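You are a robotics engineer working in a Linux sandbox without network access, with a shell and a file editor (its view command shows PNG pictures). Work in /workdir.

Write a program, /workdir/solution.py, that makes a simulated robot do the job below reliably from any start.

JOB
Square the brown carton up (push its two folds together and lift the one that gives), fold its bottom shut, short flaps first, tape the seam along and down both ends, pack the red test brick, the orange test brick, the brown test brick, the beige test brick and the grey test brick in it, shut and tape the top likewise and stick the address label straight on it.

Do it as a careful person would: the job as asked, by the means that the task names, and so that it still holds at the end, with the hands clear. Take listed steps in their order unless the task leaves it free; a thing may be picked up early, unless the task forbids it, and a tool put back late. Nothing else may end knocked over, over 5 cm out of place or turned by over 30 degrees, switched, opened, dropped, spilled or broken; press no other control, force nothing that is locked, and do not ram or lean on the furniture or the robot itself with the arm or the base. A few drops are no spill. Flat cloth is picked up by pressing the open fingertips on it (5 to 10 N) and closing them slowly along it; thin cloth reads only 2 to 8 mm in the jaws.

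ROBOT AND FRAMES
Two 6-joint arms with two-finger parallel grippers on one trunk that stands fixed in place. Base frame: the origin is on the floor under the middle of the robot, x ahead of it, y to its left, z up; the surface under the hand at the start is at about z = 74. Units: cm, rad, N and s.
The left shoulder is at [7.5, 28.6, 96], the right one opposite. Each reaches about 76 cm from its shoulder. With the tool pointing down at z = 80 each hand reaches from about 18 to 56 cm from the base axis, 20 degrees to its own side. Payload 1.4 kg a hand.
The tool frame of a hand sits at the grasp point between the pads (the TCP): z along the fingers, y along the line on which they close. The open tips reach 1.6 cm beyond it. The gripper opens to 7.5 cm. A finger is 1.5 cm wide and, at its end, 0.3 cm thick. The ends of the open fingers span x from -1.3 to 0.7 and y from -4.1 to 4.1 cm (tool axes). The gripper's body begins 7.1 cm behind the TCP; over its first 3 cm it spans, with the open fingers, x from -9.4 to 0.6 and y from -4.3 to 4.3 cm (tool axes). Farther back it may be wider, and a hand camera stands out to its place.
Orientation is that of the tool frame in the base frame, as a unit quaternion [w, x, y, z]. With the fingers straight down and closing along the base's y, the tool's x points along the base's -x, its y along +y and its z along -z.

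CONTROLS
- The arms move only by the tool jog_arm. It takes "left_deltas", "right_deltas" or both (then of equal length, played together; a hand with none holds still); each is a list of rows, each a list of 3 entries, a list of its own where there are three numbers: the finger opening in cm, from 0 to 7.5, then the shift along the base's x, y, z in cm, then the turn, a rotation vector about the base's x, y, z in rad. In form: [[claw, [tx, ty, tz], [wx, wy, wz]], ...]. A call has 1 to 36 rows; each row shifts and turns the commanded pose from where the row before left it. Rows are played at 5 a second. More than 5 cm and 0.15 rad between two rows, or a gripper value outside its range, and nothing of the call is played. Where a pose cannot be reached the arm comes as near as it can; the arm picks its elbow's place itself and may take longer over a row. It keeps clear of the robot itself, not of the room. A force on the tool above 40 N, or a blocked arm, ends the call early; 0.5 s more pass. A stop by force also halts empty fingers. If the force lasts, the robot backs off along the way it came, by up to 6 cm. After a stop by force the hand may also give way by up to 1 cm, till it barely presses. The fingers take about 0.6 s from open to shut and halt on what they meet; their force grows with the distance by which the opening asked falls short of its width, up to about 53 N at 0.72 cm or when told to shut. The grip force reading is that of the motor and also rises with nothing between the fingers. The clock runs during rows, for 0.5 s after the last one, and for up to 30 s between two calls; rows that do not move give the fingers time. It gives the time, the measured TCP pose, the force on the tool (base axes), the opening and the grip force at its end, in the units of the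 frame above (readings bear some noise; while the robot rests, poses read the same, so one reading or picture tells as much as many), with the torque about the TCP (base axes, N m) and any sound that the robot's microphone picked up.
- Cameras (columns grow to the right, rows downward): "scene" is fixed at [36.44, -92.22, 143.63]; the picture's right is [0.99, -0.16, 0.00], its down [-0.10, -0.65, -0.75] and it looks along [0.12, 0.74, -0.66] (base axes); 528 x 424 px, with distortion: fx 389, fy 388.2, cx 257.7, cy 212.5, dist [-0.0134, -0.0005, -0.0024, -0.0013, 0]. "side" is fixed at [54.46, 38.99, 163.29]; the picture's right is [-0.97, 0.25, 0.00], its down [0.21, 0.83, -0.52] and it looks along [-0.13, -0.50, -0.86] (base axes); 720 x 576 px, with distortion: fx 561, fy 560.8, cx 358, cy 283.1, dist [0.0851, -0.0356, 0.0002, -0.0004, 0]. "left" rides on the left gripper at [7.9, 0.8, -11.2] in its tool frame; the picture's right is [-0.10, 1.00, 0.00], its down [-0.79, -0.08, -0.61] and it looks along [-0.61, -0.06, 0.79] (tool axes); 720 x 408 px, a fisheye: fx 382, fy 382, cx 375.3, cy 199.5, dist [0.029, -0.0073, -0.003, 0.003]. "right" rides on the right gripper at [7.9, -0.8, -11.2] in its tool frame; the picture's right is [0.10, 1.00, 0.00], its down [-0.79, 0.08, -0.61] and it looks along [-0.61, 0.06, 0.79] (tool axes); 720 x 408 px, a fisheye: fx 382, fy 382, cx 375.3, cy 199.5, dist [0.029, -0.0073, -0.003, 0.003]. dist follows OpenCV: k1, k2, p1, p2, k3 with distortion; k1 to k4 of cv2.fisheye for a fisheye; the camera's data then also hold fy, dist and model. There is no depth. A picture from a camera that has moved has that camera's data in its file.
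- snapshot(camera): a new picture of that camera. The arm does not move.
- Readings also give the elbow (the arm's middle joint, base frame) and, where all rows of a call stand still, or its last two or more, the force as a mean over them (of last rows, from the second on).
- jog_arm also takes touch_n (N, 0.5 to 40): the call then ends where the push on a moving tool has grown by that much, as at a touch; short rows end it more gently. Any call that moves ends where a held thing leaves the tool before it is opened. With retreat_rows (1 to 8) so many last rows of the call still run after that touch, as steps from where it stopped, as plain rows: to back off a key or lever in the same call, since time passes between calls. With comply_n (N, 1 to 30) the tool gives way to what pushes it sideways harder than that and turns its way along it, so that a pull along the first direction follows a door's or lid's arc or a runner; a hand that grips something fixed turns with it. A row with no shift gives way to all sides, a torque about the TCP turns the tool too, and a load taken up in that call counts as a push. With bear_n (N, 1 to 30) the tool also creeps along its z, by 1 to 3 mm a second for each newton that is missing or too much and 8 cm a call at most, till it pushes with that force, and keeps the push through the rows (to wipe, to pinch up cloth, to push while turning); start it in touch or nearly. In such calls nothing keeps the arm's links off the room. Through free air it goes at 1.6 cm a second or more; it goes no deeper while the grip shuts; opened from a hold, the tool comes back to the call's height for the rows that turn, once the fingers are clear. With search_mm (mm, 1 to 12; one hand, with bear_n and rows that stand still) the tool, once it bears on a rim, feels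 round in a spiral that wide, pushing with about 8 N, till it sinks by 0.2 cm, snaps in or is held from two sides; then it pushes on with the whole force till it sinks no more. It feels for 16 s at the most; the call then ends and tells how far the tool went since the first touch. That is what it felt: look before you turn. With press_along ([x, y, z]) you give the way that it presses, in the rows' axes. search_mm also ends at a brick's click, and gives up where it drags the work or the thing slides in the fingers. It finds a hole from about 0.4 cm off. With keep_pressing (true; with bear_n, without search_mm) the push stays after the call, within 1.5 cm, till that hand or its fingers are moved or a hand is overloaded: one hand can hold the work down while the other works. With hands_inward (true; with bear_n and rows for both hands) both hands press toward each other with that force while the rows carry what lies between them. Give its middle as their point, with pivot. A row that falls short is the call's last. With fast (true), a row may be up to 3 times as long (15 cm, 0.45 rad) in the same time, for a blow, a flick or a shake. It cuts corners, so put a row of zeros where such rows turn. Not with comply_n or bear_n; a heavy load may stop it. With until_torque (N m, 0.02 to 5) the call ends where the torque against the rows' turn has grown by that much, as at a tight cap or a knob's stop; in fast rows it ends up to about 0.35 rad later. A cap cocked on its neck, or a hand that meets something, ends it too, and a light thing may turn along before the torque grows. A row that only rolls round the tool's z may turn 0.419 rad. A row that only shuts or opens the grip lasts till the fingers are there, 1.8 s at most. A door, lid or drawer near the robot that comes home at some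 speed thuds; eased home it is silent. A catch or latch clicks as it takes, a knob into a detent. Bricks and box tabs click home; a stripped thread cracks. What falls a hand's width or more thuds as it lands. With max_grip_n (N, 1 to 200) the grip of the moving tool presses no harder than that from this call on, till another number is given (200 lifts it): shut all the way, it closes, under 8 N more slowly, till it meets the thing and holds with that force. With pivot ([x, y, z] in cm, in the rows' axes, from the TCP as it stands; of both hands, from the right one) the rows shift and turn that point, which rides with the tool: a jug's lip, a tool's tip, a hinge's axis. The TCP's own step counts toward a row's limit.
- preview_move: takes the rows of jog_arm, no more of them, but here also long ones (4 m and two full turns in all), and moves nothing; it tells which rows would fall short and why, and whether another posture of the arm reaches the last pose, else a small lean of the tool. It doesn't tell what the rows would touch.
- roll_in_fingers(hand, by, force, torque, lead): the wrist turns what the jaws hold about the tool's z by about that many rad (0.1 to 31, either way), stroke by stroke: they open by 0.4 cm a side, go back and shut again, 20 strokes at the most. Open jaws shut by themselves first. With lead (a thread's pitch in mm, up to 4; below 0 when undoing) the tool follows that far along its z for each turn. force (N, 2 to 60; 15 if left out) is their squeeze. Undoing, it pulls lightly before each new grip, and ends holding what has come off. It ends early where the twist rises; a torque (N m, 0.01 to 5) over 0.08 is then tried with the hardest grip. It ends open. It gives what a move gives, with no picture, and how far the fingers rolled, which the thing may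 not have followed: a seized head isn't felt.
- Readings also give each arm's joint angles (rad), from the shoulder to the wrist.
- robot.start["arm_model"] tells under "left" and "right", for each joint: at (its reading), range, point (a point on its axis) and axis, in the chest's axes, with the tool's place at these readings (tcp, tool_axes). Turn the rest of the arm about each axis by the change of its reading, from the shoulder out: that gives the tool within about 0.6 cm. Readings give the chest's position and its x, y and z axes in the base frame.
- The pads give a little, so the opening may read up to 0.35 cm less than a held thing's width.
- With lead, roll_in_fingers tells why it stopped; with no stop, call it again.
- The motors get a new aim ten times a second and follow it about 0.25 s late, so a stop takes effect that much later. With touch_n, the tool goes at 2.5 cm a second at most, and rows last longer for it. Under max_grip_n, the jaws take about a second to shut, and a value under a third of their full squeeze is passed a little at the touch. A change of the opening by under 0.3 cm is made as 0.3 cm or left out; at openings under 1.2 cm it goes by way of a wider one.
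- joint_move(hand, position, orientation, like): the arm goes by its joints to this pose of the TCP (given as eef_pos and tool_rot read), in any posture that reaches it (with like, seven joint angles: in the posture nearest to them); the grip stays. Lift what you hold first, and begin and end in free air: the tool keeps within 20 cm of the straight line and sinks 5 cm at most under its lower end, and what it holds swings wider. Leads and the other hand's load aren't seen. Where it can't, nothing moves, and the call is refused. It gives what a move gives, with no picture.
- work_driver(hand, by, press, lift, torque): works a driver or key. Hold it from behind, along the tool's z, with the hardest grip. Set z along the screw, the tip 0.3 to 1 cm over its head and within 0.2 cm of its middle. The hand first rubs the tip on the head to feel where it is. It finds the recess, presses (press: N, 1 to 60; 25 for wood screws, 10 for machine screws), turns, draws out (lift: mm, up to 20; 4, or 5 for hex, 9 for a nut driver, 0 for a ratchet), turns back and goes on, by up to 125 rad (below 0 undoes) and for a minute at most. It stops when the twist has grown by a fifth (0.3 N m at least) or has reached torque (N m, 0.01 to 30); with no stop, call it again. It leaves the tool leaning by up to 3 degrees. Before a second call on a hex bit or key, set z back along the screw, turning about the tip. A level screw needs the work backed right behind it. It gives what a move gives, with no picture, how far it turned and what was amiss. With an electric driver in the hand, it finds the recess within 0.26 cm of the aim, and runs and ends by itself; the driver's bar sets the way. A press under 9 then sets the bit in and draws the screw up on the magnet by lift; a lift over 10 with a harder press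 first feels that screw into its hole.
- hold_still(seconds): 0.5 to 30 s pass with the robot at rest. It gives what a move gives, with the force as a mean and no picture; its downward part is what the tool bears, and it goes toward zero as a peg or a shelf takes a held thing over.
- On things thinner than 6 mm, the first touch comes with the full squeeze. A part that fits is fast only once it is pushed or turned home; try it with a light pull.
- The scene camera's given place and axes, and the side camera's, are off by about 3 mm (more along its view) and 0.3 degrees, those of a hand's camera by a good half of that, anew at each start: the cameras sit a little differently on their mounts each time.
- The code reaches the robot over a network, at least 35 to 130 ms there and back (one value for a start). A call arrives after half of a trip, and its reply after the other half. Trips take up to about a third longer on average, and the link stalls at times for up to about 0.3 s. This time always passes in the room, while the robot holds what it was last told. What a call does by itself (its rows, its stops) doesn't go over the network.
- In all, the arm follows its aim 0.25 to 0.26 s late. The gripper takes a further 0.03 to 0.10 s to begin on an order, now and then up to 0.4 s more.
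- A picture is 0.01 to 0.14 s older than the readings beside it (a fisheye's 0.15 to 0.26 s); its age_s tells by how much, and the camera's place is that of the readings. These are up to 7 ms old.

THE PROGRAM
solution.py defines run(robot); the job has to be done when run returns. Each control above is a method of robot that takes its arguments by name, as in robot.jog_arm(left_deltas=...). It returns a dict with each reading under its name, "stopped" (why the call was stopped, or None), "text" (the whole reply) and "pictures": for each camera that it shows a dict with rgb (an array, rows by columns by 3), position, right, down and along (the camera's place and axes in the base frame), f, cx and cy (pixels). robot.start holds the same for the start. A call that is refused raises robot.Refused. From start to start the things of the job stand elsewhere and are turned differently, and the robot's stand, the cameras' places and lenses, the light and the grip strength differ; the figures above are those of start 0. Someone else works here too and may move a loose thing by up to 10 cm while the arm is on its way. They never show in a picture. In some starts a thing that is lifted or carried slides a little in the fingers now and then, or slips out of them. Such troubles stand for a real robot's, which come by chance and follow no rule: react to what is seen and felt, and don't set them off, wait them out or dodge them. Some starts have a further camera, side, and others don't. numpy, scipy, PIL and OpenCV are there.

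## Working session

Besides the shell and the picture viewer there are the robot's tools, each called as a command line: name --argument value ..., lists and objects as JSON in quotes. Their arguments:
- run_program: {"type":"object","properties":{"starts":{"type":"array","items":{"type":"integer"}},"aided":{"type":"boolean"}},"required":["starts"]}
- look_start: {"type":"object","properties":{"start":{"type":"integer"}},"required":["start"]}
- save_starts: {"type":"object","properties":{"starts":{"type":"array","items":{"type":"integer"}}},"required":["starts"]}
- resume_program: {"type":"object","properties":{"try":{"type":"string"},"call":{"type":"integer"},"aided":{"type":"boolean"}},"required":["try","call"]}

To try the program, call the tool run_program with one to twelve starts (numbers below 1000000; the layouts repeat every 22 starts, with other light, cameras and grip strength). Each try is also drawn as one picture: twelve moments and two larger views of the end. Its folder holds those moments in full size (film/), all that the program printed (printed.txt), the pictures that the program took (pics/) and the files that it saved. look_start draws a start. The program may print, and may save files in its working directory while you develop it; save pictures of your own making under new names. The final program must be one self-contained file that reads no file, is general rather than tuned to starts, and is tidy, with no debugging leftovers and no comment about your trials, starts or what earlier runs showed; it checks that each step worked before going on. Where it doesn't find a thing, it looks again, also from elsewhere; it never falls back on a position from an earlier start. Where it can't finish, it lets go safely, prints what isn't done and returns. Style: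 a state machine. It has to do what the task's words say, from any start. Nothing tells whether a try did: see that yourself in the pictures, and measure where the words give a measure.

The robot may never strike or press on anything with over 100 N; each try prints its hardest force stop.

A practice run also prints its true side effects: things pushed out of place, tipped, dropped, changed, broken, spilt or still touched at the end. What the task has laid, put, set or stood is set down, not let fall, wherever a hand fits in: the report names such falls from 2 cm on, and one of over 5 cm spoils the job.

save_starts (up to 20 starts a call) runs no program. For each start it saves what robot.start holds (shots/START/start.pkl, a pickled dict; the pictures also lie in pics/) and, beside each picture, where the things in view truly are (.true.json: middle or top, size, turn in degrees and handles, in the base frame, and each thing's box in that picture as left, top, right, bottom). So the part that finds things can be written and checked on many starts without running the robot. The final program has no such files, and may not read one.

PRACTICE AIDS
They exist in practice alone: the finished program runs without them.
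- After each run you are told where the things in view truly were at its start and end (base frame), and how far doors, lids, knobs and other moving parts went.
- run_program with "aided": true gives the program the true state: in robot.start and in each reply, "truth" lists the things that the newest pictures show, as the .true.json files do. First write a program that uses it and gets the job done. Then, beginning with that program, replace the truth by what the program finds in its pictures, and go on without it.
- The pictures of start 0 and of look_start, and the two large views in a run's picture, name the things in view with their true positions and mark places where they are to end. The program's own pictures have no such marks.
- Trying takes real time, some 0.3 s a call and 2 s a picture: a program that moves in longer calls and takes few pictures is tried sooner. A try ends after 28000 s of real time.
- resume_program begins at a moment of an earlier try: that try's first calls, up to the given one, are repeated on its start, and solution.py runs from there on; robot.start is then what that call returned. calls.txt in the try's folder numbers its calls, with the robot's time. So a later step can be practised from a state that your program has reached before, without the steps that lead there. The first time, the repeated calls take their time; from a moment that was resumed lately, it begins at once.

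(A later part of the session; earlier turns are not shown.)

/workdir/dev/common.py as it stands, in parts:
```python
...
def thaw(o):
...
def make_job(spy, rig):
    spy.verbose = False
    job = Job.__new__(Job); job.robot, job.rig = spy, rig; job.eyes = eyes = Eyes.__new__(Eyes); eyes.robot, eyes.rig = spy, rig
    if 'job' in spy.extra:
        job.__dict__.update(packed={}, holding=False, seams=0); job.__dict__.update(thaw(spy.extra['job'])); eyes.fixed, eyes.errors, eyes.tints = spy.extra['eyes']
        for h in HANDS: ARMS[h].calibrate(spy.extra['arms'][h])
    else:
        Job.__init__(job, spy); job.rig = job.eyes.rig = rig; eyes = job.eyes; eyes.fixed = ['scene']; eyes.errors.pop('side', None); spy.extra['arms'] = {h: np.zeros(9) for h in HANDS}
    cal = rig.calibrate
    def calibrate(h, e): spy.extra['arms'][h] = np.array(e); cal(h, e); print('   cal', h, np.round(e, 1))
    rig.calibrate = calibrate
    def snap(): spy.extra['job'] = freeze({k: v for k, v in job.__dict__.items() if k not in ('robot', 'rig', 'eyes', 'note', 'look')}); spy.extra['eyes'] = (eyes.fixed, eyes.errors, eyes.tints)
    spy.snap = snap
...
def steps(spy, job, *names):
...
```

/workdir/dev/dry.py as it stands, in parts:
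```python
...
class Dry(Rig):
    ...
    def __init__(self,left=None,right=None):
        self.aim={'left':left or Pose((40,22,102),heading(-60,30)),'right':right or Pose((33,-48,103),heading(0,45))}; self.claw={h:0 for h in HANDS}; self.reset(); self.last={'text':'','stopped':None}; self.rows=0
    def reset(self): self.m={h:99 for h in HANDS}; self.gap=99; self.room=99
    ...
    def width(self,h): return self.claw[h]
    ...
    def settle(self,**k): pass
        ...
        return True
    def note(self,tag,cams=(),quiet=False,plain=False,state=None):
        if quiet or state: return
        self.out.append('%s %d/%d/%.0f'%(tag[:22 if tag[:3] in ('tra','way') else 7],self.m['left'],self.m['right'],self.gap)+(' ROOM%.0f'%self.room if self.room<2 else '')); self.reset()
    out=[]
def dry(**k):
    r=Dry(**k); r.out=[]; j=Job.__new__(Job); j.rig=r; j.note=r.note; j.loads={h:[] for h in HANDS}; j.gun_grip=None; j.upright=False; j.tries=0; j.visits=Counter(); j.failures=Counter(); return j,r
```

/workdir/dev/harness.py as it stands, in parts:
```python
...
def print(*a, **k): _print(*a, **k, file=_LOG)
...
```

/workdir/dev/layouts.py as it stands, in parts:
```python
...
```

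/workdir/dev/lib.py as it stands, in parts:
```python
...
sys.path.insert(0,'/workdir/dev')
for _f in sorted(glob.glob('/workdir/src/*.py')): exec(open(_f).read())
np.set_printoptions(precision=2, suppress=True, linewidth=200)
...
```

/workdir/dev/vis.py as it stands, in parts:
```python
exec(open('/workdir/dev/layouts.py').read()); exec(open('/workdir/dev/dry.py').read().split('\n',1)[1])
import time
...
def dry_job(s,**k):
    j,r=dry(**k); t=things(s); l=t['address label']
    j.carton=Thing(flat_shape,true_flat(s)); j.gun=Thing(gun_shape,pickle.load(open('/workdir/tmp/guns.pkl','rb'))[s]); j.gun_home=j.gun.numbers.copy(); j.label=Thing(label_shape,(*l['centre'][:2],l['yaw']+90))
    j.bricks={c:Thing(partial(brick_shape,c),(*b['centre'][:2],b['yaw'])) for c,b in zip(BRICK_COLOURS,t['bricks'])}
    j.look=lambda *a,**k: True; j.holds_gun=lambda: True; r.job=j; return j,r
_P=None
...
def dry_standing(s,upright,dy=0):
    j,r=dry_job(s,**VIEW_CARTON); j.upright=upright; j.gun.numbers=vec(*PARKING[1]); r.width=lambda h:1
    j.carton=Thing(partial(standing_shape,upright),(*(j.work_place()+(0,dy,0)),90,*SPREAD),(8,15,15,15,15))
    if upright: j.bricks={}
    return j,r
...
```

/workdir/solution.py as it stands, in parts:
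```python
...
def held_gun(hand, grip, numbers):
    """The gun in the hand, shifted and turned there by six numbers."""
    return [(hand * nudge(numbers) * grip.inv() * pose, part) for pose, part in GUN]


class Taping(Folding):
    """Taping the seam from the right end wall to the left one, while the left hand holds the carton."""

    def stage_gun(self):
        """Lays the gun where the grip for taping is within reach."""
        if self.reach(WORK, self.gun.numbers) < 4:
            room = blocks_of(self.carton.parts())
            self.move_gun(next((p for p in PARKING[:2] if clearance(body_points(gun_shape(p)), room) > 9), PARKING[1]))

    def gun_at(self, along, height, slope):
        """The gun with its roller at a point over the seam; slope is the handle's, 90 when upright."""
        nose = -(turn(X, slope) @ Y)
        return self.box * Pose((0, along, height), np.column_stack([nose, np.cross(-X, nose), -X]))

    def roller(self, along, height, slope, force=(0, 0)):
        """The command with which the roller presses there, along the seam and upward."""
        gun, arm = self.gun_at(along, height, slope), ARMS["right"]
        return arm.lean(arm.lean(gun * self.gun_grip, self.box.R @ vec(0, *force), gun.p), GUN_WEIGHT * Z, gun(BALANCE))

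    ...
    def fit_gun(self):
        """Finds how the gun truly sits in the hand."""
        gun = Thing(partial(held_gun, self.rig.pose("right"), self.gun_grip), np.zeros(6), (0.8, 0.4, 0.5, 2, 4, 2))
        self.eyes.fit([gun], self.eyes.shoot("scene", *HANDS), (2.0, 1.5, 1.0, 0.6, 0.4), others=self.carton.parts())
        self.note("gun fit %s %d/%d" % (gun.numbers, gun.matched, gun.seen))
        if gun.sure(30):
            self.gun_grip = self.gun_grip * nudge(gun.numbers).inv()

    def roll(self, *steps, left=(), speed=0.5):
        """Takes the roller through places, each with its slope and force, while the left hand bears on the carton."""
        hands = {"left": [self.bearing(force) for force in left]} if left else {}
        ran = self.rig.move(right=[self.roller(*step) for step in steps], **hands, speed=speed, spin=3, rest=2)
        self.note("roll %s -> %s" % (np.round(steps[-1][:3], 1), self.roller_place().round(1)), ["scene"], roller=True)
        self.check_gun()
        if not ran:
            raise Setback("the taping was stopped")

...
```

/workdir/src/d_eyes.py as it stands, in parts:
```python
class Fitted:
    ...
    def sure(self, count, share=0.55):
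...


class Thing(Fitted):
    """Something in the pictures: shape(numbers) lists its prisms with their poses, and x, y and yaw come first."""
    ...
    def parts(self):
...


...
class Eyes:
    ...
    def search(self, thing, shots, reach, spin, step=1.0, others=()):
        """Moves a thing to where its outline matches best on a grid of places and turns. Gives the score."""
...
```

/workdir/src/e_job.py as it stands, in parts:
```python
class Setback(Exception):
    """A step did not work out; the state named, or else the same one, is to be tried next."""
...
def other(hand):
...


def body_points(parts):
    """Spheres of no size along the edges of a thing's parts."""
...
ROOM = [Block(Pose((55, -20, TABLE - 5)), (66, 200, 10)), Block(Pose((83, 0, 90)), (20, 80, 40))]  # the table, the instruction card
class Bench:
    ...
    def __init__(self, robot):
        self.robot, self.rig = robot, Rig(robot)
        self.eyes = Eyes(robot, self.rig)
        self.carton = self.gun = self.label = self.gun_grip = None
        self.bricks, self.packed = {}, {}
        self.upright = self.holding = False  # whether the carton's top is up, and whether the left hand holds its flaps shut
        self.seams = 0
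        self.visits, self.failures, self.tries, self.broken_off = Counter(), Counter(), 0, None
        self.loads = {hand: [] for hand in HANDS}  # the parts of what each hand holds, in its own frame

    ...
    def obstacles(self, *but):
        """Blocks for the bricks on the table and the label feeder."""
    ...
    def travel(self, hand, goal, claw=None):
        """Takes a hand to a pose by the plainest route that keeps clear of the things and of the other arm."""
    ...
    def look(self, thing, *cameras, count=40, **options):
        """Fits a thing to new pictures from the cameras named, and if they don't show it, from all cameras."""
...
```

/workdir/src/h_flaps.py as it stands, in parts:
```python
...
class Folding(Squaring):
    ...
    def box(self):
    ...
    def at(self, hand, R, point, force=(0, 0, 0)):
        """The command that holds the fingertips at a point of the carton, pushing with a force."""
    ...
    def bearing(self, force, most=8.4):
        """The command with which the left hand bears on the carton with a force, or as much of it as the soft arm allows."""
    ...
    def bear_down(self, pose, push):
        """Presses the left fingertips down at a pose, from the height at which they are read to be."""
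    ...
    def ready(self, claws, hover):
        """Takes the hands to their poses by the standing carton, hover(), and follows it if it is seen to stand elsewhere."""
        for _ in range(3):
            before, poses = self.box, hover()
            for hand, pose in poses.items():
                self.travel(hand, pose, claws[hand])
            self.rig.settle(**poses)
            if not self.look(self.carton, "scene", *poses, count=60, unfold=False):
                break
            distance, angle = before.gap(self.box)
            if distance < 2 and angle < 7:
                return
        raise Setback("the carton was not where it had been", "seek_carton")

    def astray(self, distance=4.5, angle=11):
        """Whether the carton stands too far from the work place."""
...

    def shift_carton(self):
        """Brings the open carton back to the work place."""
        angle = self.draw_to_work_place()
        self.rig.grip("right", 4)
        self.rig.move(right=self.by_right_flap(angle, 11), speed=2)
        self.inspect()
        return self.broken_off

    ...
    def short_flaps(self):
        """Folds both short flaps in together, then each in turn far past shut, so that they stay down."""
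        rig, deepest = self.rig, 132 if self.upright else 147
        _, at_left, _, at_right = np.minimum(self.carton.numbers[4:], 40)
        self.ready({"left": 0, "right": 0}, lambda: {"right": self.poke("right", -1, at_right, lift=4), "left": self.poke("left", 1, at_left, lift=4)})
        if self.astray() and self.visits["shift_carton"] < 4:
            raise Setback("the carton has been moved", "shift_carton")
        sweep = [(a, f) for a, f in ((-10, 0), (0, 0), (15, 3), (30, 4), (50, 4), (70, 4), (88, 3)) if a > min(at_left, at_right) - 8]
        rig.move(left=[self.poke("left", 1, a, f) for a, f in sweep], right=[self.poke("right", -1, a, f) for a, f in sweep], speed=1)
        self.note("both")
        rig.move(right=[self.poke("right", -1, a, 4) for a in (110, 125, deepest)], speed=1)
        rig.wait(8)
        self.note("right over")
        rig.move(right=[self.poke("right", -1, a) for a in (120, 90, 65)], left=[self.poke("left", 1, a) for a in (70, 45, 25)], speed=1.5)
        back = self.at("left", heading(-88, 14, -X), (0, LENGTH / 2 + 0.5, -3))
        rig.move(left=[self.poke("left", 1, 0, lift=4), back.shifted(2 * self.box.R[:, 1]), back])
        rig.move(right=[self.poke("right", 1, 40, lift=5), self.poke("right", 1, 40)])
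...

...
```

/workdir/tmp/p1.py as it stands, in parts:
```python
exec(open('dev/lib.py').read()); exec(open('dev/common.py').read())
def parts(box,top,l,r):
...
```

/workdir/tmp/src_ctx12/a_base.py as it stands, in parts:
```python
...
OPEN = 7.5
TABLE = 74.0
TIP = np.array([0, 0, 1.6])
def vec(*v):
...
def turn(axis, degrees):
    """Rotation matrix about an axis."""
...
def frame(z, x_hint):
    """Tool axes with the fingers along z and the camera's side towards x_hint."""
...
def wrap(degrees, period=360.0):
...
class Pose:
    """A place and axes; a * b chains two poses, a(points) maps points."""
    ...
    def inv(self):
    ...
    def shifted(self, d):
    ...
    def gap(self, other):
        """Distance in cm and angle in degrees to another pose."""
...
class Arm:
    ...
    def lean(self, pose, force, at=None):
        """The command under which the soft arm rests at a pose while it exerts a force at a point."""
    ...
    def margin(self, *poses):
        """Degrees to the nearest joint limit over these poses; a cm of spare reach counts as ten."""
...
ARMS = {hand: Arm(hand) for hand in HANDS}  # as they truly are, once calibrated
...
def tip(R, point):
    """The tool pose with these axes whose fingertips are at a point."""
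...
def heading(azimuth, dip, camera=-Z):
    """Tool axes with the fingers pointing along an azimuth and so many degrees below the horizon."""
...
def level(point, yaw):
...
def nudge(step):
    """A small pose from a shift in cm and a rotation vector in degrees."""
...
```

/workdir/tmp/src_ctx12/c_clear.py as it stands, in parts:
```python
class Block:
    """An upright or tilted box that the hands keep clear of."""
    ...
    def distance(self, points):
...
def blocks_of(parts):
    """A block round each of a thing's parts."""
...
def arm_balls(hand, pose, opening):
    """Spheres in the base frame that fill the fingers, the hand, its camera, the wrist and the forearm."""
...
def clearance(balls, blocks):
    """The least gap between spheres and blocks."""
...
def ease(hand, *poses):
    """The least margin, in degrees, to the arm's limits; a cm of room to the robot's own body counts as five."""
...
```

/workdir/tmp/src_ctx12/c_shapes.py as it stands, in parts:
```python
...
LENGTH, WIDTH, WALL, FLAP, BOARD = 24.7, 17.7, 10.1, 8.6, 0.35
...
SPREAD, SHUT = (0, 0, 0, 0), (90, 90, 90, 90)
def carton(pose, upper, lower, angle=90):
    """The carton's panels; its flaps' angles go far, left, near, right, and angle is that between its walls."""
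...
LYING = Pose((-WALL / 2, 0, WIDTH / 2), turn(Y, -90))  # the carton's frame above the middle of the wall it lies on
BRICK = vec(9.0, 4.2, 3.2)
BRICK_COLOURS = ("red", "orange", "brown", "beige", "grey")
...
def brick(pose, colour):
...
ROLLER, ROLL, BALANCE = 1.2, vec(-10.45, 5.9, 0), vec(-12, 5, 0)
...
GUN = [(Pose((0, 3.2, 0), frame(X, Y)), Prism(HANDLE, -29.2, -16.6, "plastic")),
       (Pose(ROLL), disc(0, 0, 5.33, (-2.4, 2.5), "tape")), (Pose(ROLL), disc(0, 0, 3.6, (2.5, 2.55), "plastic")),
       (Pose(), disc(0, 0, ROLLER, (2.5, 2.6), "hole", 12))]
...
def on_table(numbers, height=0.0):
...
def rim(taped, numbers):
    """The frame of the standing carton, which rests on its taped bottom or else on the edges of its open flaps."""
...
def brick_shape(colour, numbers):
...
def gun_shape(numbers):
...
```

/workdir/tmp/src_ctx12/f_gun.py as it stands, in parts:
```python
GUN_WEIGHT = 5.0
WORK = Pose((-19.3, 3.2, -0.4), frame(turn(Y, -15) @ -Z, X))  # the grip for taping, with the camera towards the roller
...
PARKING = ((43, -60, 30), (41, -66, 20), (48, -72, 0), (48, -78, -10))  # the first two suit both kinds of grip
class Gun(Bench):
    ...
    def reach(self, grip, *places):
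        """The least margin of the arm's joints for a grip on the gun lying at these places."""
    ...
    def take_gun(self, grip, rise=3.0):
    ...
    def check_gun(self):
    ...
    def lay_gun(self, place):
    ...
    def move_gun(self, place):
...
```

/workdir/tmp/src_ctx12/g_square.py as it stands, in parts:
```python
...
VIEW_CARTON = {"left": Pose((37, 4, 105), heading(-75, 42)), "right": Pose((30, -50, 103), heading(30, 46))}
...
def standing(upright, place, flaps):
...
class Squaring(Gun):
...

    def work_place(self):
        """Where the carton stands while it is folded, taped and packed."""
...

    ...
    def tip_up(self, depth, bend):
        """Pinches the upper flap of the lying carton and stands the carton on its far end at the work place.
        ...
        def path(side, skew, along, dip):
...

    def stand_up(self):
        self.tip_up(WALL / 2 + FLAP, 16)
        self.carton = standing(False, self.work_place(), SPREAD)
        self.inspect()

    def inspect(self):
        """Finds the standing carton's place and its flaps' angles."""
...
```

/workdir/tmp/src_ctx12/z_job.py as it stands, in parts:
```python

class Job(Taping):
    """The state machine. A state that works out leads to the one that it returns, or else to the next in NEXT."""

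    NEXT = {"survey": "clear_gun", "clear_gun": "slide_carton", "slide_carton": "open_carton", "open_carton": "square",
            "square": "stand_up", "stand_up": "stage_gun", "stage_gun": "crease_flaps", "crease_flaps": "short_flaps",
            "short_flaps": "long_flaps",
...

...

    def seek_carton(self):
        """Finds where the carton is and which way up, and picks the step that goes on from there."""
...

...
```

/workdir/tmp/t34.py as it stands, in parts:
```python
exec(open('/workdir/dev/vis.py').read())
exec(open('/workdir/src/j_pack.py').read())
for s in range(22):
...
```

View /workdir/tmp/s.png

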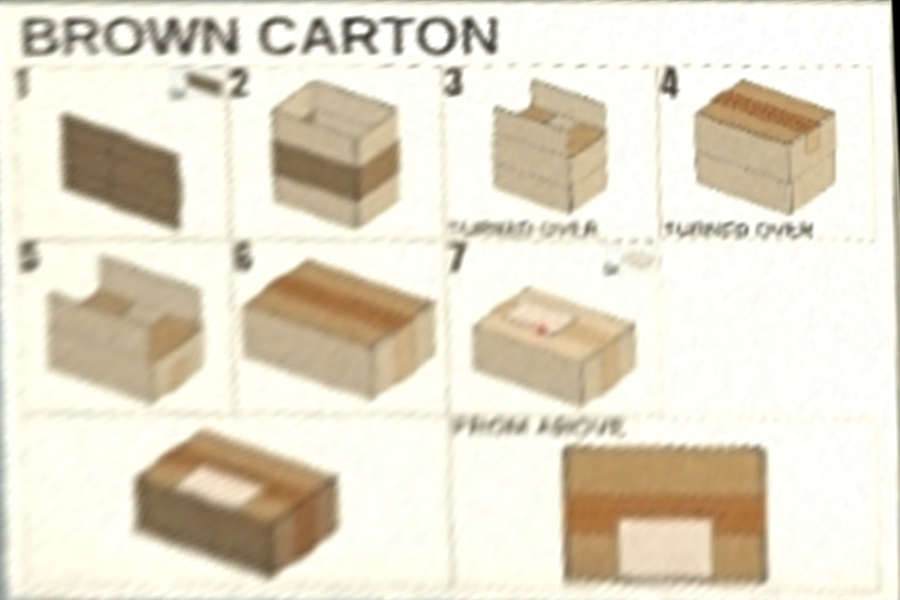

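```bash
cd /workdir && cat > tmp/t37.py <<'E'
exec(open('/workdir/dev/vis.py').read())
Ws=((44.5,-26,28),(44.5,-32,28),(46.5,-27,32),(42.5,-25,24))
def stages(W):
    a=rim(False,W)*Pose((-6.5,0,-5)); y=W[1]
    return [a,level((38.5,y-2,89),10),level((40,y-2,95.8),8),level((43.5,y-1.5,95.5),8),level((46,y-1,89.4),8)]
for hand,side in (('left',1),('right',-1)):
  for k in range(5):
    out=[]
    for az in (range(-140,-50,10) if side>0 else range(15,70,5)):
      for dip in (15,25,35,45):
        for roll in (-30,0,30):
            Rm=heading(az,dip)@turn(Z,roll); worst=99; cl=99
            for W in Ws:
                A=stages(W)[k]; p=A*tip(Rm,(0,side*12.9,0)); c=ARMS[hand].lean(p,A.R@vec(0,-9*side,0))
                worst=min(worst,ARMS[hand].margin(p,c,*([p.shifted(3*side*A.R[:,1])] if k in (0,4) else [])))
                if worst<0: break
                b=arm_balls(hand,p,0); worst=min(worst,ease(hand,p))
                cl=min(cl,clearance(b[(b[:,3]>0.6)][:-7],[Block(A*Pose((6.5,0,-4.3)),(17.7,24.7,18.7)) if k<2 else Block(A,(40,24.7,44))]),clearance(b,ROOM)-3)
            if worst>0: out.append((min(worst/10,cl/1.2,2),worst,cl,az,dip,roll,p.gap(c)[0]))
    out.sort(reverse=True); print(hand,k,' | '.join('m%.0f c%.1f (%d %d %d) g%.1f'%o[1:] for o in out[:5]))
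print([tuple(dry_job(s)[0].label.numbers.round().astype(int).tolist()) for s in range(22)])
E
time python3 tmp/t37.py
```

```text
left 0 m42 c2.5 (-120 25 30) g5.2 | m38 c3.0 (-120 15 30) g4.2 | m38 c2.4 (-110 25 30) g5.3 | m35 c2.4 (-110 15 0) g4.2 | m31 c3.3 (-110 15 30) g4.3
left 1 m43 c3.1 (-100 15 30) g3.5 | m43 c2.7 (-100 15 0) g3.3 | m41 c2.9 (-90 15 -30) g3.2 | m41 c2.5 (-100 15 -30) g2.9 | m40 c2.8 (-90 15 0) g3.6
left 2 m53 c2.6 (-80 15 0) g3.6 | m51 c3.1 (-80 15 -30) g3.1 | m51 c2.9 (-90 15 30) g3.4 | m50 c2.5 (-80 15 30) g3.9 | m50 c2.8 (-90 15 0) g3.1
left 3 m56 c3.1 (-80 15 -30) g3.1 | m55 c2.6 (-80 15 0) g3.6 | m52 c2.5 (-80 15 30) g3.9 | m52 c3.3 (-70 15 -30) g3.7 | m50 c2.4 (-60 25 -30) g4.8
left 4 m58 c2.4 (-60 25 -30) g5.1 | m47 c3.1 (-80 15 -30) g3.4 | m45 c2.6 (-80 15 0) g3.9 | m44 c2.9 (-90 15 30) g3.8 | m42 c2.5 (-80 15 30) g4.2
right 0 m10 c1.4 (20 15 30) g4.1 | m10 c1.3 (15 15 30) g4.5 | m20 c1.1 (20 25 30) g4.7 | m8 c1.3 (25 25 30) g4.5 | m20 c0.9 (15 25 30) g5.0
right 1 m19 c1.7 (35 25 30) g4.3 | m15 c1.5 (40 35 30) g4.7 | m19 c1.5 (30 25 30) g4.5 | m24 c1.3 (35 35 30) g4.8 | m19 c1.3 (25 25 30) g4.8
right 2 m6 c0.8 (40 45 30) g4.9 | m12 c0.5 (35 45 30) g5.0 | m19 c0.1 (30 45 30) g5.1 | m5 c0.1 (40 35 30) g4.5 | m14 c0.0 (35 35 30) g4.7
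right 3 m8 c0.4 (40 45 30) g5.0 | m15 c0.3 (35 45 30) g5.1 | m0 c0.1 (45 45 30) g5.0 | m22 c0.0 (30 45 30) g5.2 | m19 c-0.2 (35 35 30) g4.8
right 4 m19 c1.6 (40 25 30) g4.5 | m13 c1.7 (45 35 30) g4.8 | m24 c1.5 (40 35 30) g4.9 | m28 c1.2 (35 35 30) g5.1 | m9 c1.2 (40 15 30) g4.1
[(59, -6, -1), (64, 18, 0), (61, 6, 19), (67, 6, -22), (58, 13, 0), (64, -2, 0), (69, 0, 39), (62, 12, -18), (58, 13, 0), (58, 13, 0), (64, 13, 0), (71, 6, -25), (55, 2, 7), (68, 4, -10), (66, 11, -30), (55, 8, 6), (54, 1, -21), (66, 13, 6), (63, 17, -8), (67, -1, 10), (62, 21, 13), (56, 26, -20)]
real	0m6.407s
user	0m6.524s
sys	0m0.048s
```

```bash
cd /workdir && cat > src/i_tape.py <<'E'


TAIL = 5.8  # how far the roller goes down each end wall
END = LENGTH / 2 + ROLLER


def held_gun(hand, grip, numbers):
    """The gun in the hand, shifted and turned there by six numbers."""
    return [(hand * nudge(numbers) * grip.inv() * pose, part) for pose, part in GUN]


class Taping(Folding):
    """Taping the seam from the right end wall to the left one, while the left hand holds the carton."""

    def stage_gun(self):
        """Lays the gun where the grip for taping is within reach."""
        if self.reach(WORK, self.gun.numbers) < 4:
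            room = blocks_of(self.carton.parts())
            self.move_gun(next((p for p in PARKING[:2] if clearance(body_points(gun_shape(p)), room) > 9), PARKING[1]))

    def gun_at(self, along, height, slope):
        """The gun with its roller at a point over the seam; slope is the handle's, 90 when upright."""
        nose = -(turn(X, slope) @ Y)
        return self.box * Pose((0, along, height), np.column_stack([nose, np.cross(-X, nose), -X]))

    def roller(self, along, height, slope, force=(0, 0)):
        """The command with which the roller presses there, along the seam and upward."""
        gun, arm = self.gun_at(along, height, slope), ARMS["right"]
        return arm.lean(arm.lean(gun * self.gun_grip, self.box.R @ vec(0, *force), gun.p), GUN_WEIGHT * Z, gun(BALANCE))

    def roller_place(self):
        return (self.box.inv() * self.rig.pose("right") * self.gun_grip.inv()).p

    def roll(self, *steps, speed=0.5):
        """Takes the roller through places, each with its slope and force. Gives how often tape was heard to come off."""
        before = self.rig.heard["rip"]
        ran = self.rig.move(right=[self.roller(*step) for step in steps], speed=speed, spin=3, rest=2)
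        self.note("roll %s -> %s rips %d" % (np.round(steps[-1][:3], 1), self.roller_place().round(1), self.rig.heard["rip"] - before), roller=True)
        self.check_gun()
        if not ran:
            raise Setback("the taping was stopped")
        return self.rig.heard["rip"] - before

    def brace(self, force, most=8.4):
        """Changes the left hand's push quickly, since an arm that long trails its command counts as blocked."""
        self.rig.move(left=self.bearing(force, most), speed=2.2, rest=0)

    def give_way(self, side):
        """Takes the carton to have slid as far as the roller, which presses on an end wall, has got. Gives that distance."""
        slid = self.roller_place()[1] - side * END
        self.carton.numbers[:2] += slid * self.box.R[:2, 1]
        return abs(slid)

    def fetch_gun(self):
        """Takes the gun to the right end wall and finds how it truly sits in the hand."""
        rig = self.rig
        if not self.gun_grip:
            self.take_gun(WORK)
        self.travel("right", self.roller(-END - 5, 2, 95))
        self.check_gun()
        rig.settle(right=self.gun_at(-END - 5, 2, 95) * self.gun_grip)
        gun = Thing(partial(held_gun, rig.pose("right"), self.gun_grip), np.zeros(6), (0.8, 0.4, 0.5, 2, 4, 2))
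        shots = self.eyes.shoot("scene", *HANDS)
        self.eyes.fit([gun], shots, (2.0, 1.5, 1.0, 0.6, 0.4), others=self.carton.parts())
        self.note("gun fit %s %d/%d" % (gun.numbers, gun.matched, gun.seen))
        if gun.sure(30):
            self.gun_grip = self.gun_grip * nudge(gun.numbers).inv()

    def tape_right_end(self):
        """Presses the tape's end on the wall, harder till it is heard to take, and rolls up to the edge."""
        roll, rips, slid = self.roll, 0, 0.0
        roll((-END - 2, -TAIL, 107), speed=1.5)
        roll((-END, -TAIL, 107))
        self.brace((0, -4, -19), 14)
        for force in (5.5, 7, 8.5, 10):
            rips += roll((-END, -TAIL + 0.4, 107, (force, 0)), (-END, -3.6, 107, (force, 0.3)))
            slid += self.give_way(-1) if self.roller_place()[1] > 1 - END else 0
            if rips or slid > 3:
                break
        rips += roll((-END, -0.3, 107, (force, 0.5)))
        self.give_way(-1)
        rips += roll((-END, -0.3, 105, (0.5, 0)), speed=1)
        self.brace((0, 0, -12))
        return rips

    def hold(self, height, force=(0, 0, 0)):
        """The left fingertips over the far flap, beside the gun's path."""
        return self.at("left", heading(-130, 10) @ turn(Z, -40), (5.5, 9, height + 0.4), force)

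    def tape_top(self):
        """Tapes the first third, which then holds the flaps while the left hand moves aside, and rolls on to the left edge."""
        rig, roll = self.rig, self.roll
        rips = roll((-END, 2, 98), (-11.2, 2.2, 88), speed=0.8) + roll((-11.2, 1.37, 86), (-11.2, 1.37, 86, (0, -8)))
        if self.roller_place()[2] < 0:
            raise Setback("the roller missed the top")
        rips += roll((-3, 1.37, 80, (0.5, -8)), speed=0.6)
        rig.move(left=[self.at("left", heading(-90, 38), (0, 5, 2.5)), self.hold(3)], speed=1.5)
        rig.move(left=[self.hold(0.6), self.hold(0.6, (0, 0, -3))], claws={"left": 0}, speed=1)
        self.bear_down(self.hold(0.6), 30)
        return rips + roll((4, 1.37, 60, (0.5, -8)), (11.4, 1.37, 42, (0.3, -7)), speed=0.6)

    def tape_left_end(self):
        roll = self.roll
        rips = roll((11.6, 1.5, 42), (END + 0.8, 1.2, 40), (END + 0.6, -1, 40), speed=0.8)
        self.brace((0, 7, -30), 12)
        rips += roll((END, -1, 40), (END, -1.3, 40, (-6, -0.3)), (END, -TAIL, 40, (-7, -0.3)), speed=0.4)
        self.give_way(1)
        return rips

    def cut_tape(self):
        """Tilts the blade into the tape, lets the carton go and draws the gun away."""
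        rig, roll = self.rig, self.roll
        roll((END, -TAIL, 50, (-3, 0)), speed=1)
        self.note("cut? %s" % rig.heard)
        roll((END + 0.5, -TAIL, 45), speed=1)
        self.brace((0, 0, -3))
        rig.move(left=[self.hold(5), self.at("left", heading(-110, 20), (14, 26, 12)), Pose((44, 22, 100), heading(-70, 25))], claws={"left": OPEN})
        self.holding = False
        roll((END + 1.5, -TAIL, 62), (END + 6, -TAIL + 1, 70), speed=0.8)
        roll((END + 6, 9, 65), speed=1.5)

    def tape(self):
        self.fetch_gun()
        rips = self.tape_right_end(), self.tape_top(), self.tape_left_end()
        self.cut_tape()
        self.note("rips %s %s" % (rips, self.rig.heard), ["left"])
        self.seams += 1

    def stow_gun(self):
        """Lays the gun down again where it was taken from."""
        if self.gun_grip:
            self.lay_gun(self.gun.numbers)
        return "fetch_label" if self.upright else "lay_over"
E
cat > src/j_pack.py <<'E'


def lying_shape(numbers):
    """The carton on its side, with its bottom taped and its open top towards the robot."""
    return carton(on_table(numbers) * LYING, SPREAD, SHUT, numbers[3])


def brick_at(numbers):
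    return on_table(numbers, BRICK[2] / 2)


def brick_grip(side, lean, offset, skew=0.0, tilt=0.0):
    """The tool in a brick's frame: the camera towards one end (side), the fingers leaning that way and set off along it.

    skew and tilt turn the jaws out of line with the brick, which comes into line as they close."""
    return level((0, 0, 0), 90 - 90 * side) * tip(turn(Z, skew) @ turn(X, tilt) @ turn(Y, -lean) @ frame(-Z, X), (offset, 0, -0.3))


def held_brick(colour, pose, numbers):
    return brick(pose * nudge(numbers), colour)


HOVER = 6.5
# The bricks lie in one layer, in two rows. A row has its place along the seam and the lean and offset of the grip that
# fits in there. Each of its slots has a place across the seam, the place that the brick is pushed to, and the hand's tilt.
ROWS = ((-6.0, (-18, 2.0), ((5.1, 5.1, 22), (-0.4, 1.2, 4), (-4.3, -4.3, -9))),
        (4.2, (4, -2.4), ((4.0, 4.0, 22), (-2.4, -2.4, 0))))


class Packing(Taping):
    """Turning the carton upright and putting the bricks in it."""

    def lay_over(self):
        """The fingertips squeeze the end walls near an upper corner; lifted there, the carton swings on to its side."""
        rig, y = self.rig, self.work_place()[1]

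        def tips(axis, left, right, squeeze=9.0, gap=0.0):
            poses = {"right": (-1, heading(*right) @ turn(Z, 30)), "left": (1, heading(*left) @ turn(Z, 20))}
            return {hand: ARMS[hand].lean(axis * tip(R, (0, side * (LENGTH / 2 + 0.55 + gap), 0)), axis.R @ vec(0, -side * squeeze, 0.07 * squeeze))
                    for hand, (side, R) in poses.items()}

        def start(squeeze, gap=0.0):
            return tips(self.box * Pose((-6.5, 0, -5)), (-115, 20), (20, 22), squeeze, gap)

        def move(*steps, speed):
            return rig.move(**{hand: [step[hand] for step in steps] for hand in HANDS}, speed=speed, spin=3, rest=2)

        self.carton.numbers[3:] = 90
        self.ready({"left": OPEN, "right": OPEN}, lambda: VIEW_CARTON)
        for hand, pose in start(0, 3).items():
            self.travel(hand, pose, 0)
        rig.settle(**start(0, 3))
        move(start(0), start(9), speed=0.7)
        span = np.linalg.norm(rig.pose("left")(TIP) - rig.pose("right")(TIP))
        self.note("squeezed %.1f" % span, ["scene"])
        if abs(span - LENGTH - 1) > 2.5:
            raise Setback("the carton is not between the fingertips", "seek_carton")
        end = level((46, y - 1, TABLE + WIDTH - 2.4), 6), (-90, 18), (40, 28)
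        move(tips(level((38.5, y - 2, TABLE + 15), 8), (-100, 18), (35, 26)), tips(level((40, y - 2, TABLE + 22), 6), (-90, 18), (34, 35)), speed=1)
        self.note("lifted", ["scene"])
        move(tips(level((43.5, y - 1.5, TABLE + 21.5), 6), (-90, 18), (34, 35)), tips(*end), speed=0.7)
        self.note("lowered", ["scene"])
        move(tips(*end, 0), tips(*end, 0, 3), speed=1)
        self.carton = Thing(lying_shape, (46, y - 1, 6, 90), (1,))
        self.travel("left", VIEW_CARTON["left"], OPEN)
        if not self.look(self.carton, "left", "scene", count=60):
            raise Setback("the carton does not lie on its side", "seek_carton")

    def stand_upright(self):
        self.tip_up(WALL / 2 + BOARD, 5)
        self.carton, self.upright = standing(True, self.work_place(), SPREAD), True
        self.inspect()

    def comfort(self, hand, pose, blocks):
        """1 where a hand has reach and room to spare for a brick, and below 0 where it has not enough."""
        margin = ARMS[hand].margin(pose, pose.shifted(HOVER * Z))
        if margin < 4:
            return margin / 8 - 1
        balls = arm_balls(hand, pose, 6.5)
        return min(margin / 8, ease(hand, pose) / 8, clearance(balls, blocks) / 1.2, clearance(balls[balls[:, 3] > 0.7], ROOM) / 1.2, 1)

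    def choose(self, place, blocks, ways):
        """Of the ways to take a brick (cost, hand, grip's numbers, ...), the best one and its merit."""
        best = (-np.inf, None)
        for cost, hand, grip, *rest in sorted(ways, key=lambda way: way[0]):
            if 1 - cost <= best[0]:
                break
            merit = self.comfort(hand, brick_at(place) * brick_grip(*grip), blocks) - cost
            best = max(best, (merit, (hand, grip, *rest)), key=lambda way: way[0])
        return best

    def packing_grips(self):
        """The ways in which the right hand can take a brick so that it goes into a row that is not yet full."""
        return [(abs(skew) / 60 + abs(more) / 30, "right", (side, lean + more, offset, skew), row)
                for row, (_, (lean, offset), slots) in enumerate(ROWS) if list(self.packed.values()).count(row) < len(slots)
                for side in (1, -1) for skew in (0, 12, -12) for more in (0, 6, -6)]

    def pick_brick(self, colour, hand, grip):
        rig, thing = self.rig, self.bricks[colour]
        claw = min(OPEN, 6.5 + np.abs(grip[3:]).sum() / 20)
        before = brick_at(thing.numbers)
        self.travel(hand, (before * brick_grip(*grip)).shifted(HOVER * Z), claw)
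        rig.settle(**{hand: (before * brick_grip(*grip)).shifted(HOVER * Z)})
        rest = [other for other in self.bricks.values() if other is not thing]
        found = self.look(thing, hand, wide=18, others=self.carton.parts() + [part for other in rest for part in other.parts()])
        if not found or any(np.linalg.norm(other.numbers[:2] - thing.numbers[:2]) < 3.5 for other in rest):
            raise Setback(f"the {colour} brick was not where it had been", "seek_bricks")
        if np.greater(before.gap(brick_at(thing.numbers)), (2, 12)).any():
            raise Setback(f"the {colour} brick has been moved")
        pose = brick_at(thing.numbers) * brick_grip(*grip)
        rig.move(**{hand: [pose.shifted(3.5 * Z), pose]}, speed=1.2, rest=2)
        rig.grip(hand, 0)
        self.loads[hand] = brick(brick_grip(*grip[:3]).inv(), colour)
        if rig.width(hand) > 2.8:
            rig.move(**{hand: pose.shifted(4.5 * Z)}, speed=1.5)
        self.note("picked %s w%.2f" % (colour, rig.width(hand)))
        self.check_brick(hand)

    def check_brick(self, hand):
        if not 2.8 < self.rig.width(hand) < 5.2 or "left the tool" in self.rig.last["text"]:
            self.rig.grip(hand, 6.5)
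            self.loads[hand] = []
            raise Setback("the brick is not in the hand", "seek_bricks")

    def pass_brick(self, colour, blocks):
        """Sets a brick down where the right hand can take it for packing."""
        rig, thing = self.rig, self.bricks[colour]
        ways = [(abs(lean) / 150 + abs(offset) / 20 + abs(skew) / 60 + abs(tilt) / 45 + self.tries % 3 * (side == 1) / 10, hand, (side, lean, offset, skew, tilt))
                for hand in HANDS for side in (1, -1) for lean in (0, 15, -15, 30, -30, -45) for offset in (0, 2.2, -2.2)
                for skew in (0, 14, -14, 28, -28) for tilt in (0, 8, -8, 16, -16, 24, -24)]
        merit, (hand, grip) = self.choose(thing.numbers, blocks, ways)
        best = (-np.inf, None)
        for x, y in sorted(itertools.product(range(35, 54, 3), range(-9, 16, 3)), key=lambda p: math.hypot(p[0] - 40, p[1] - 1)):
            for yaw in sorted(range(0, 360, 20), key=lambda a: abs(wrap(a - thing.numbers[2]))):
                points = body_points(brick_shape(colour, (x, y, yaw))[:1])
                worth = min(points[:, 0].min() - 32.5, self.comfort(hand, brick_at((x, y, yaw)) * brick_grip(*grip[:3]), blocks))
                if worth > best[0]:
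                    worth = min(worth, clearance(points, blocks) / 2.5, self.choose((x, y, yaw), blocks, self.packing_grips())[0])
                    best = max(best, (worth, vec(x, y, yaw)), key=lambda spot: spot[0])
            if best[0] > 0.9:
                break
        self.note("pass %s %s %s %.2f to %s %.2f" % (colour, hand, grip, merit, best[1], best[0]))
        self.pick_brick(colour, hand, grip)
        pose = brick_at(best[1]) * brick_grip(*grip[:3])
        self.travel(hand, pose.shifted(4.5 * Z))
        self.check_brick(hand)
        rig.settle(**{hand: pose.shifted(4.5 * Z)})
        rig.move(**{hand: pose.shifted(1.2 * Z)}, speed=1.2, rest=0)
        rig.move(**{hand: pose.shifted(-0.3 * Z)}, speed=0.4, rest=2)
        rig.grip(hand, 6.5)
        self.loads[hand], thing.numbers = [], best[1]
        rig.move(**{hand: pose.shifted(HOVER * Z)}, speed=2)
        self.look(thing, hand)

    def put_brick(self, colour, row):
        """Lowers the brick in the right hand between the open flaps and sets it on the carton's floor."""
        rig, (along, (lean, offset), slots) = self.rig, ROWS[row]
        across, pushed, tilt = slots[list(self.packed.values()).count(row)]
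        grip = brick_grip(1, lean, offset)

        def lying(across, along, height, tilt):
            edge = BRICK[1] / 2 * abs(math.sin(math.radians(tilt)))
            return self.box * Pose((across, along, BOARD - WALL + BRICK[2] / 2 + height + 0.85 * edge), turn(Y, -tilt) @ turn(Z, 90))

        def way_in():
            return [lying(1, along / 3, 20.5, 22) * grip, lying(across / 3, along * 0.6, 12, 6 + tilt / 3) * grip,
                    lying(across * 0.8, along * 0.9, 7, tilt) * grip, lying(across, along, 4, tilt) * grip]

        for _ in range(3):
            before = self.box
            self.travel("right", way_in()[0])
            self.check_brick("right")
            rig.settle(right=way_in()[0])
            held = Thing(partial(held_brick, colour, rig.pose("right") * grip.inv()), np.zeros(6), (1, 0.2, 0.7, 3, 8, 3))
            shots = self.eyes.shoot("right", "scene", "left")
            self.eyes.fit([held], shots[:1], (1.5, 1.0, 0.6, 0.3))
            if self.eyes.refind(self.carton, shots, 60, held.parts(), unfold=False) and np.less(before.gap(self.box), (2, 7)).all():
                break
        else:
            raise Setback("the carton was not where it had been", "seek_carton")
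        self.note("held %s %d/%d" % (held.numbers, held.matched, held.seen))
        along -= np.clip(held.numbers[0], -1.2, 1.2) / 2 if held.sure(20) else 0
        rig.move(right=way_in()[1:], speed=2, spin=4, rest=0)
        self.check_brick("right")
        rig.move(right=[lying(across, along, 1, tilt) * grip], speed=1, rest=0)
        rig.move(right=[lying(place, along, 0, tilt) * grip for place in (across, pushed)], speed=0.4, rest=2)
        self.note("down %s" % (self.box.inv() * rig.pose("right") * grip.inv()).p.round(1), ["right"])
        rig.grip("right", 5.3)
        self.loads["right"], self.packed[colour] = [], row
        del self.bricks[colour]
        rig.move(right=rig.aim["right"] * Pose(-3 * Z), speed=1, rest=0)
        rig.move(right=way_in()[-2::-1], speed=2.5)

    def pack(self):
        """Packs the next brick, or passes it to a place from which it can be packed."""
        colour = next((colour for colour in BRICK_COLOURS if colour not in self.packed), None)
        if colour is None:
            return "short_flaps"
        if self.astray() and self.visits["shift_carton"] < 4:
            raise Setback("the carton has been moved", "shift_carton")
        blocks = self.obstacles(colour) + blocks_of(self.carton.parts())
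        merit, (_, grip, row) = self.choose(self.bricks[colour].numbers, blocks, self.packing_grips())
        if merit < 0.55 - 0.25 * self.visits[colour]:
            self.travel("right", VIEW_CARTON["right"], OPEN)
            self.pass_brick(colour, blocks)
            self.visits[colour] += 1
            return "pack"
        self.note("pack %s %s row %d %.2f" % (colour, grip, row, merit))
        self.travel("left", WATCH, OPEN)
        self.pick_brick(colour, "right", grip)
        self.put_brick(colour, row)
        return "pack"
E
python3 - <<'E'
s=open('/workdir/src/j_pack.py').read()
s=s.replace('''HOVER = 6.5
''','''HOVER = 6.5
WATCH = Pose((38, 26, 103), heading(-70, 25))  # where the left hand waits and looks on
''')
open('/workdir/src/j_pack.py','w').write(s)
s=open('/workdir/src/z_job.py').read().replace('class Job(Taping)','class Job(Packing)'); open('/workdir/src/z_job.py','w').write(s)
s=open('/workdir/dev/dry.py').read()
s=s.replace("state=None):","state=None,roller=False):").replace("self.last={'text':'','stopped':None}","self.heard=Counter(); self.last={'text':'','stopped':None}").replace("j.upright=False;","j.upright=False; j.packed={}; j.holding=False; j.seams=0;").replace("tag[:22 if tag[:3] in ('tra','way') else 7]","tag[:80 if tag[:3] in ('tra','way','pas','pac','lab') else 7]")
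open('/workdir/dev/dry.py','w').write(s)
E
cat > tmp/t38.py <<'E'
exec(open('/workdir/dev/vis.py').read())
class E:
    def shoot(s,*a): return [0]
    def fit(s,*a,**k): pass
    def refind(s,*a,**k): return True
for s in map(int,sys.argv[1:]):
    j,r=dry_job(s,**VIEW_CARTON); j.upright=True; j.gun.numbers=vec(*PARKING[1]); j.carton=standing(True,j.work_place(),SPREAD); j.eyes=E(); r.width=lambda h:4.1
    t=time.time()
    for k in range(14):
        if j.pack()!='pack': break
    print(s,'rows',r.rows,'cpu %.0f'%(time.time()-t),'\n   '.join(o for o in r.out if o[:3] in ('pas','pac','tra') or min(map(int,o.split(' ROOM')[0].split()[-1].split('/')))<3))
E
time python3 tmp/t38.py 0 5 11 18
```

```text
0 rows 1280 cpu 8 pack red (1, -18, 2.0, 0) row 0 1.00 99/99/99
   pack orange (1, -18, 2.0, 0) row 0 1.00 99/41/38
   pass brown left (1, 0, 0, 0, 0) 1.00 to [ 41.   0. 140.] 1.00 99/9/38
   pack brown (1, -18, 2.0, 0) row 0 1.00 14/99/37 ROOM1
   pass beige left (1, 0, 0, 0, 0) 1.00 to [ 41.   0. 140.] 1.00 99/9/38
   pack beige (-1, 4, -2.4, 0) row 1 1.00 13/99/35 ROOM1
   travel right 1.1 via 2 99/99/99
   pass grey left (-1, 0, 0, 0, 0) 1.00 to [ 41.   0. 320.] 1.00 99/9/41
   pack grey (1, 4, -2.4, 0) row 1 1.00 6/99/37 ROOM1
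   travel right 1.1 via 2 99/99/99Traceback (most recent call last):
  File "/workdir/tmp/t38.py", line 10, in <module>
    if j.pack()!='pack': break
       ~~~~~~^^
  File "<string>", line 201, in pack
Setback: the carton has been moved

real	0m11.664s
user	0m11.313s
sys	0m0.384s
```

```bash
cd /workdir && python3 - <<'E'
import re,glob
for f in glob.glob('src/*.py'):
    s=open(f).read(); t=s.replace('self.work_place()','self.work_place').replace('def work_place(self):','def find_work_place(self):')
    if t!=s: open(f,'w').write(t)
def sub(path, a, b, n=1):
    s=open(path).read(); assert s.count(a)>=1, (path,a); open(path,'w').write(s.replace(a,b) if n==0 else s.replace(a,b,n))
sub('src/g_square.py','''    def stand_up(self):
''','''    def stand_up(self):
        self.work_place = self.find_work_place()
''')
sub('src/e_job.py','self.carton = self.gun = self.label = self.gun_grip = None','self.carton = self.gun = self.label = self.gun_grip = self.gun_home = self.work_place = None')
sub('dev/common.py',"job.__dict__.update(thaw(spy.extra['job']));","job.__dict__.update(thaw(spy.extra['job'])); job.__dict__.setdefault('work_place', job.label and job.find_work_place());")
sub('dev/vis.py',"j.look=lambda","j.work_place=j.find_work_place(); j.look=lambda")
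sub('dev/vis.py',"j.work_place()+","j.work_place+")
sub('tmp/t38.py',"j.work_place()","j.work_place")
sub('tmp/t38.py',"o[:3] in ('pas','pac','tra')","o[:3] in ('pas','pac') and '1.00 to' not in o and ') row' not in o or o[:3]=='pas' and not re.search(r'\] (1.00|0.9)',o) or o[:3]=='pac' and not re.search(r'row . (1.00|0.[6789])',o) or o[:3]=='tra' and float(o.split()[2])<0.9")
E
(python3 tmp/t38.py 1 2 3 4 5 6 7 8 9 10 > tmp/o1 2>&1 &  python3 tmp/t38.py 11 12 13 14 15 16 17 18 19 20 21 > tmp/o2 2>&1; wait; cat tmp/o1 tmp/o2)
```

```text
1 rows 1356 cpu 8 travel right -0.7 via 0 20/99/40
   picked  99/9/1 ROOM-2
   pass orange left (1, -30, 0, 0, 0) 0.80 to [ 41.   0. 160.] 1.00 99/9/38
   travel right 0.7 via 2 99/99/99
   pass grey left (1, -15, 0, 0, 0) 0.90 to [ 41.   0. 160.] 1.00 99/9/41
2 rows 1216 cpu 8 travel right 0.4 via 1 20/99/38
   picked  99/14/2 ROOM-2
   travel right 0.1 via 2 99/99/99
   held [0 99/3/2
   pass beige left (-1, -15, 0, 0, 0) 0.90 to [ 41.   0. 340.] 1.00 99/9/41
   pass grey left (1, -15, 0, 0, 0) 0.90 to [ 41.   0. 160.] 1.00 99/9/38
3 rows 1110 cpu 9 picked  99/2/2 ROOM-2
   travel right 0.2 via 2 99/99/99
   held [0 99/3/2
   picked  20/2/13 ROOM-2
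   pass grey left (1, 15, 0, 0, 0) 0.90 to [ 41.   0. 240.] 1.00 99/9/38
4 rows 1375 cpu 6 pass orange left (1, -15, 0, 0, 0) 0.80 to [ 41.   0. 180.] 1.00 99/9/38
   travel right 0.7 via 2 99/99/99
   travel right 0.7 via 2 99/99/99
5 rows 1098 cpu 7 pass orange left (1, -30, 0, 0, 0) 0.80 to [ 41.   0. 160.] 1.00 99/9/44
   pass beige left (1, -15, 0, 0, 0) 0.90 to [ 41.   0. 160.] 1.00 99/9/47
   pass grey right (1, 0, 0, 0, 16) 0.61 to [ 41.   0. 280.] 1.00 99/9/44
   picked  99/2/23 ROOM-2
6 rows 1230 cpu 7 pass brown right (-1, 0, 0, 0, -8) 0.82 to [ 41.   0. 300.] 1.00 99/9/38
   picked  99/2/19 ROOM-2
   pass grey left (-1, -30, 0, 0, 0) 0.80 to [ 41.   0. 340.] 1.00 99/9/41
   travel right 0.7 via 2 99/99/99
7 rows 1244 cpu 9 pass grey left (-1, -30, 0, 0, 0) 0.80 to [ 41.   0. 340.] 1.00 99/9/41
   travel right 0.7 via 2 99/99/99
8 rows 1306 cpu 7 travel right -3.8 via 0 20/99/40
   picked  99/10/-2 ROOM-1
   held [0 99/9/1
9 rows 1407 cpu 10 travel right -0.4 via 1 20/99/38
   picked  99/2/2 ROOM-2
   travel right -0.2 via 1 99/99/99
   held [0 99/7/2
   pass brown left (-1, 0, 0, 0, -8) 0.82 to [ 41.   0. 320.] 1.00 99/9/41
   travel right 0.7 via 2 99/99/99
10 rows 1308 cpu 12 pass orange left (-1, -30, 0, 0, 8) 0.62 to [ 38.   0. 300.] 1.00 99/9/38
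   picked  20/2/11 ROOM-2
   held [0 99/2/6
   picked  20/2/14 ROOM-2
11 rows 1446 cpu 10 picked  20/2/15 ROOM-1
   held [0 99/2/15
   pass brown left (1, -30, 0, 0, 0) 0.80 to [ 41.   0. 140.] 1.00 99/9/38
   travel right 0.7 via 2 99/99/99
   pass grey left (-1, -45, 0, 0, 16) 0.34 to [ 41.   0. 340.] 1.00 99/9/41
   travel right 0.7 via 2 99/99/99
12 rows 1223 cpu 10 picked  99/2/3 ROOM-2
   pass grey left (-1, -15, 0, 0, 0) 0.90 to [ 41.   0. 320.] 1.00 99/9/38
13 rows 1170 cpu 7 pass grey left (1, -45, 0, 0, 0) 0.70 to [ 41.   0. 160.] 1.00 99/9/38
14 rows 1361 cpu 8 pass brown left (1, 0, 0, 0, -24) 0.47 to [41.  0. 40.] 1.00 99/9/38
   pass grey left (1, 15, 0, 0, 0) 0.90 to [ 38.  -3. 240.] 1.00 99/9/41
   held [0 99/2/14
15 rows 1051 cpu 8 travel right 0.4 via 1 20/99/44
   picked  99/24/2 ROOM-2
16 rows 1061 cpu 7 travel right -0.2 via 1 20/99/44
   picked  99/3/2 ROOM-2
   travel right -0.4 via 0 99/99/99
   held [0 99/15/2
17 rows 1457 cpu 9 pass red left (1, 0, 0, 0, -8) 0.82 to [41.  0. 40.] 1.00 99/9/40
   pass grey left (-1, -15, 0, 0, 0) 0.90 to [ 41.   0. 340.] 1.00 99/9/41
   travel right 0.7 via 2 99/99/99
18 rows 1433 cpu 10 picked  20/2/8 ROOM-2
   pass brown left (1, -30, 2.2, 0, -8) 0.39 to [ 41.   0. 180.] 1.00 99/9/38
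   pass grey left (1, -15, 0, 0, 0) 0.90 to [ 41.   0. 140.] 1.00 99/9/38
19 rows 1237 cpu 10 pass orange left (-1, -15, 0, 0, 0) 0.90 to [41.  0. 40.] 1.00 99/9/38
   picked  20/2/25 ROOM-2
   held [0 99/2/25
   pass grey left (1, -15, 0, 0, 0) 0.90 to [ 41.   0. 160.] 1.00 99/9/41
20 rows 1416 cpu 6 pass red left (1, -15, 0, 0, 0) 0.90 to [ 41.   0. 180.] 1.00 99/9/40
   travel right 0.7 via 2 99/99/99
   travel right -1.0 via 0 20/99/44
   picked  99/16/1 ROOM-2
   travel right -0.3 via 1 99/99/99
   held [0 99/14/2
21 rows 1460 cpu 10 travel right -0.0 via 1 20/99/40
   picked  99/7/2 ROOM-2<stdin>:16: SyntaxWarning: invalid escape sequence '\]'
```

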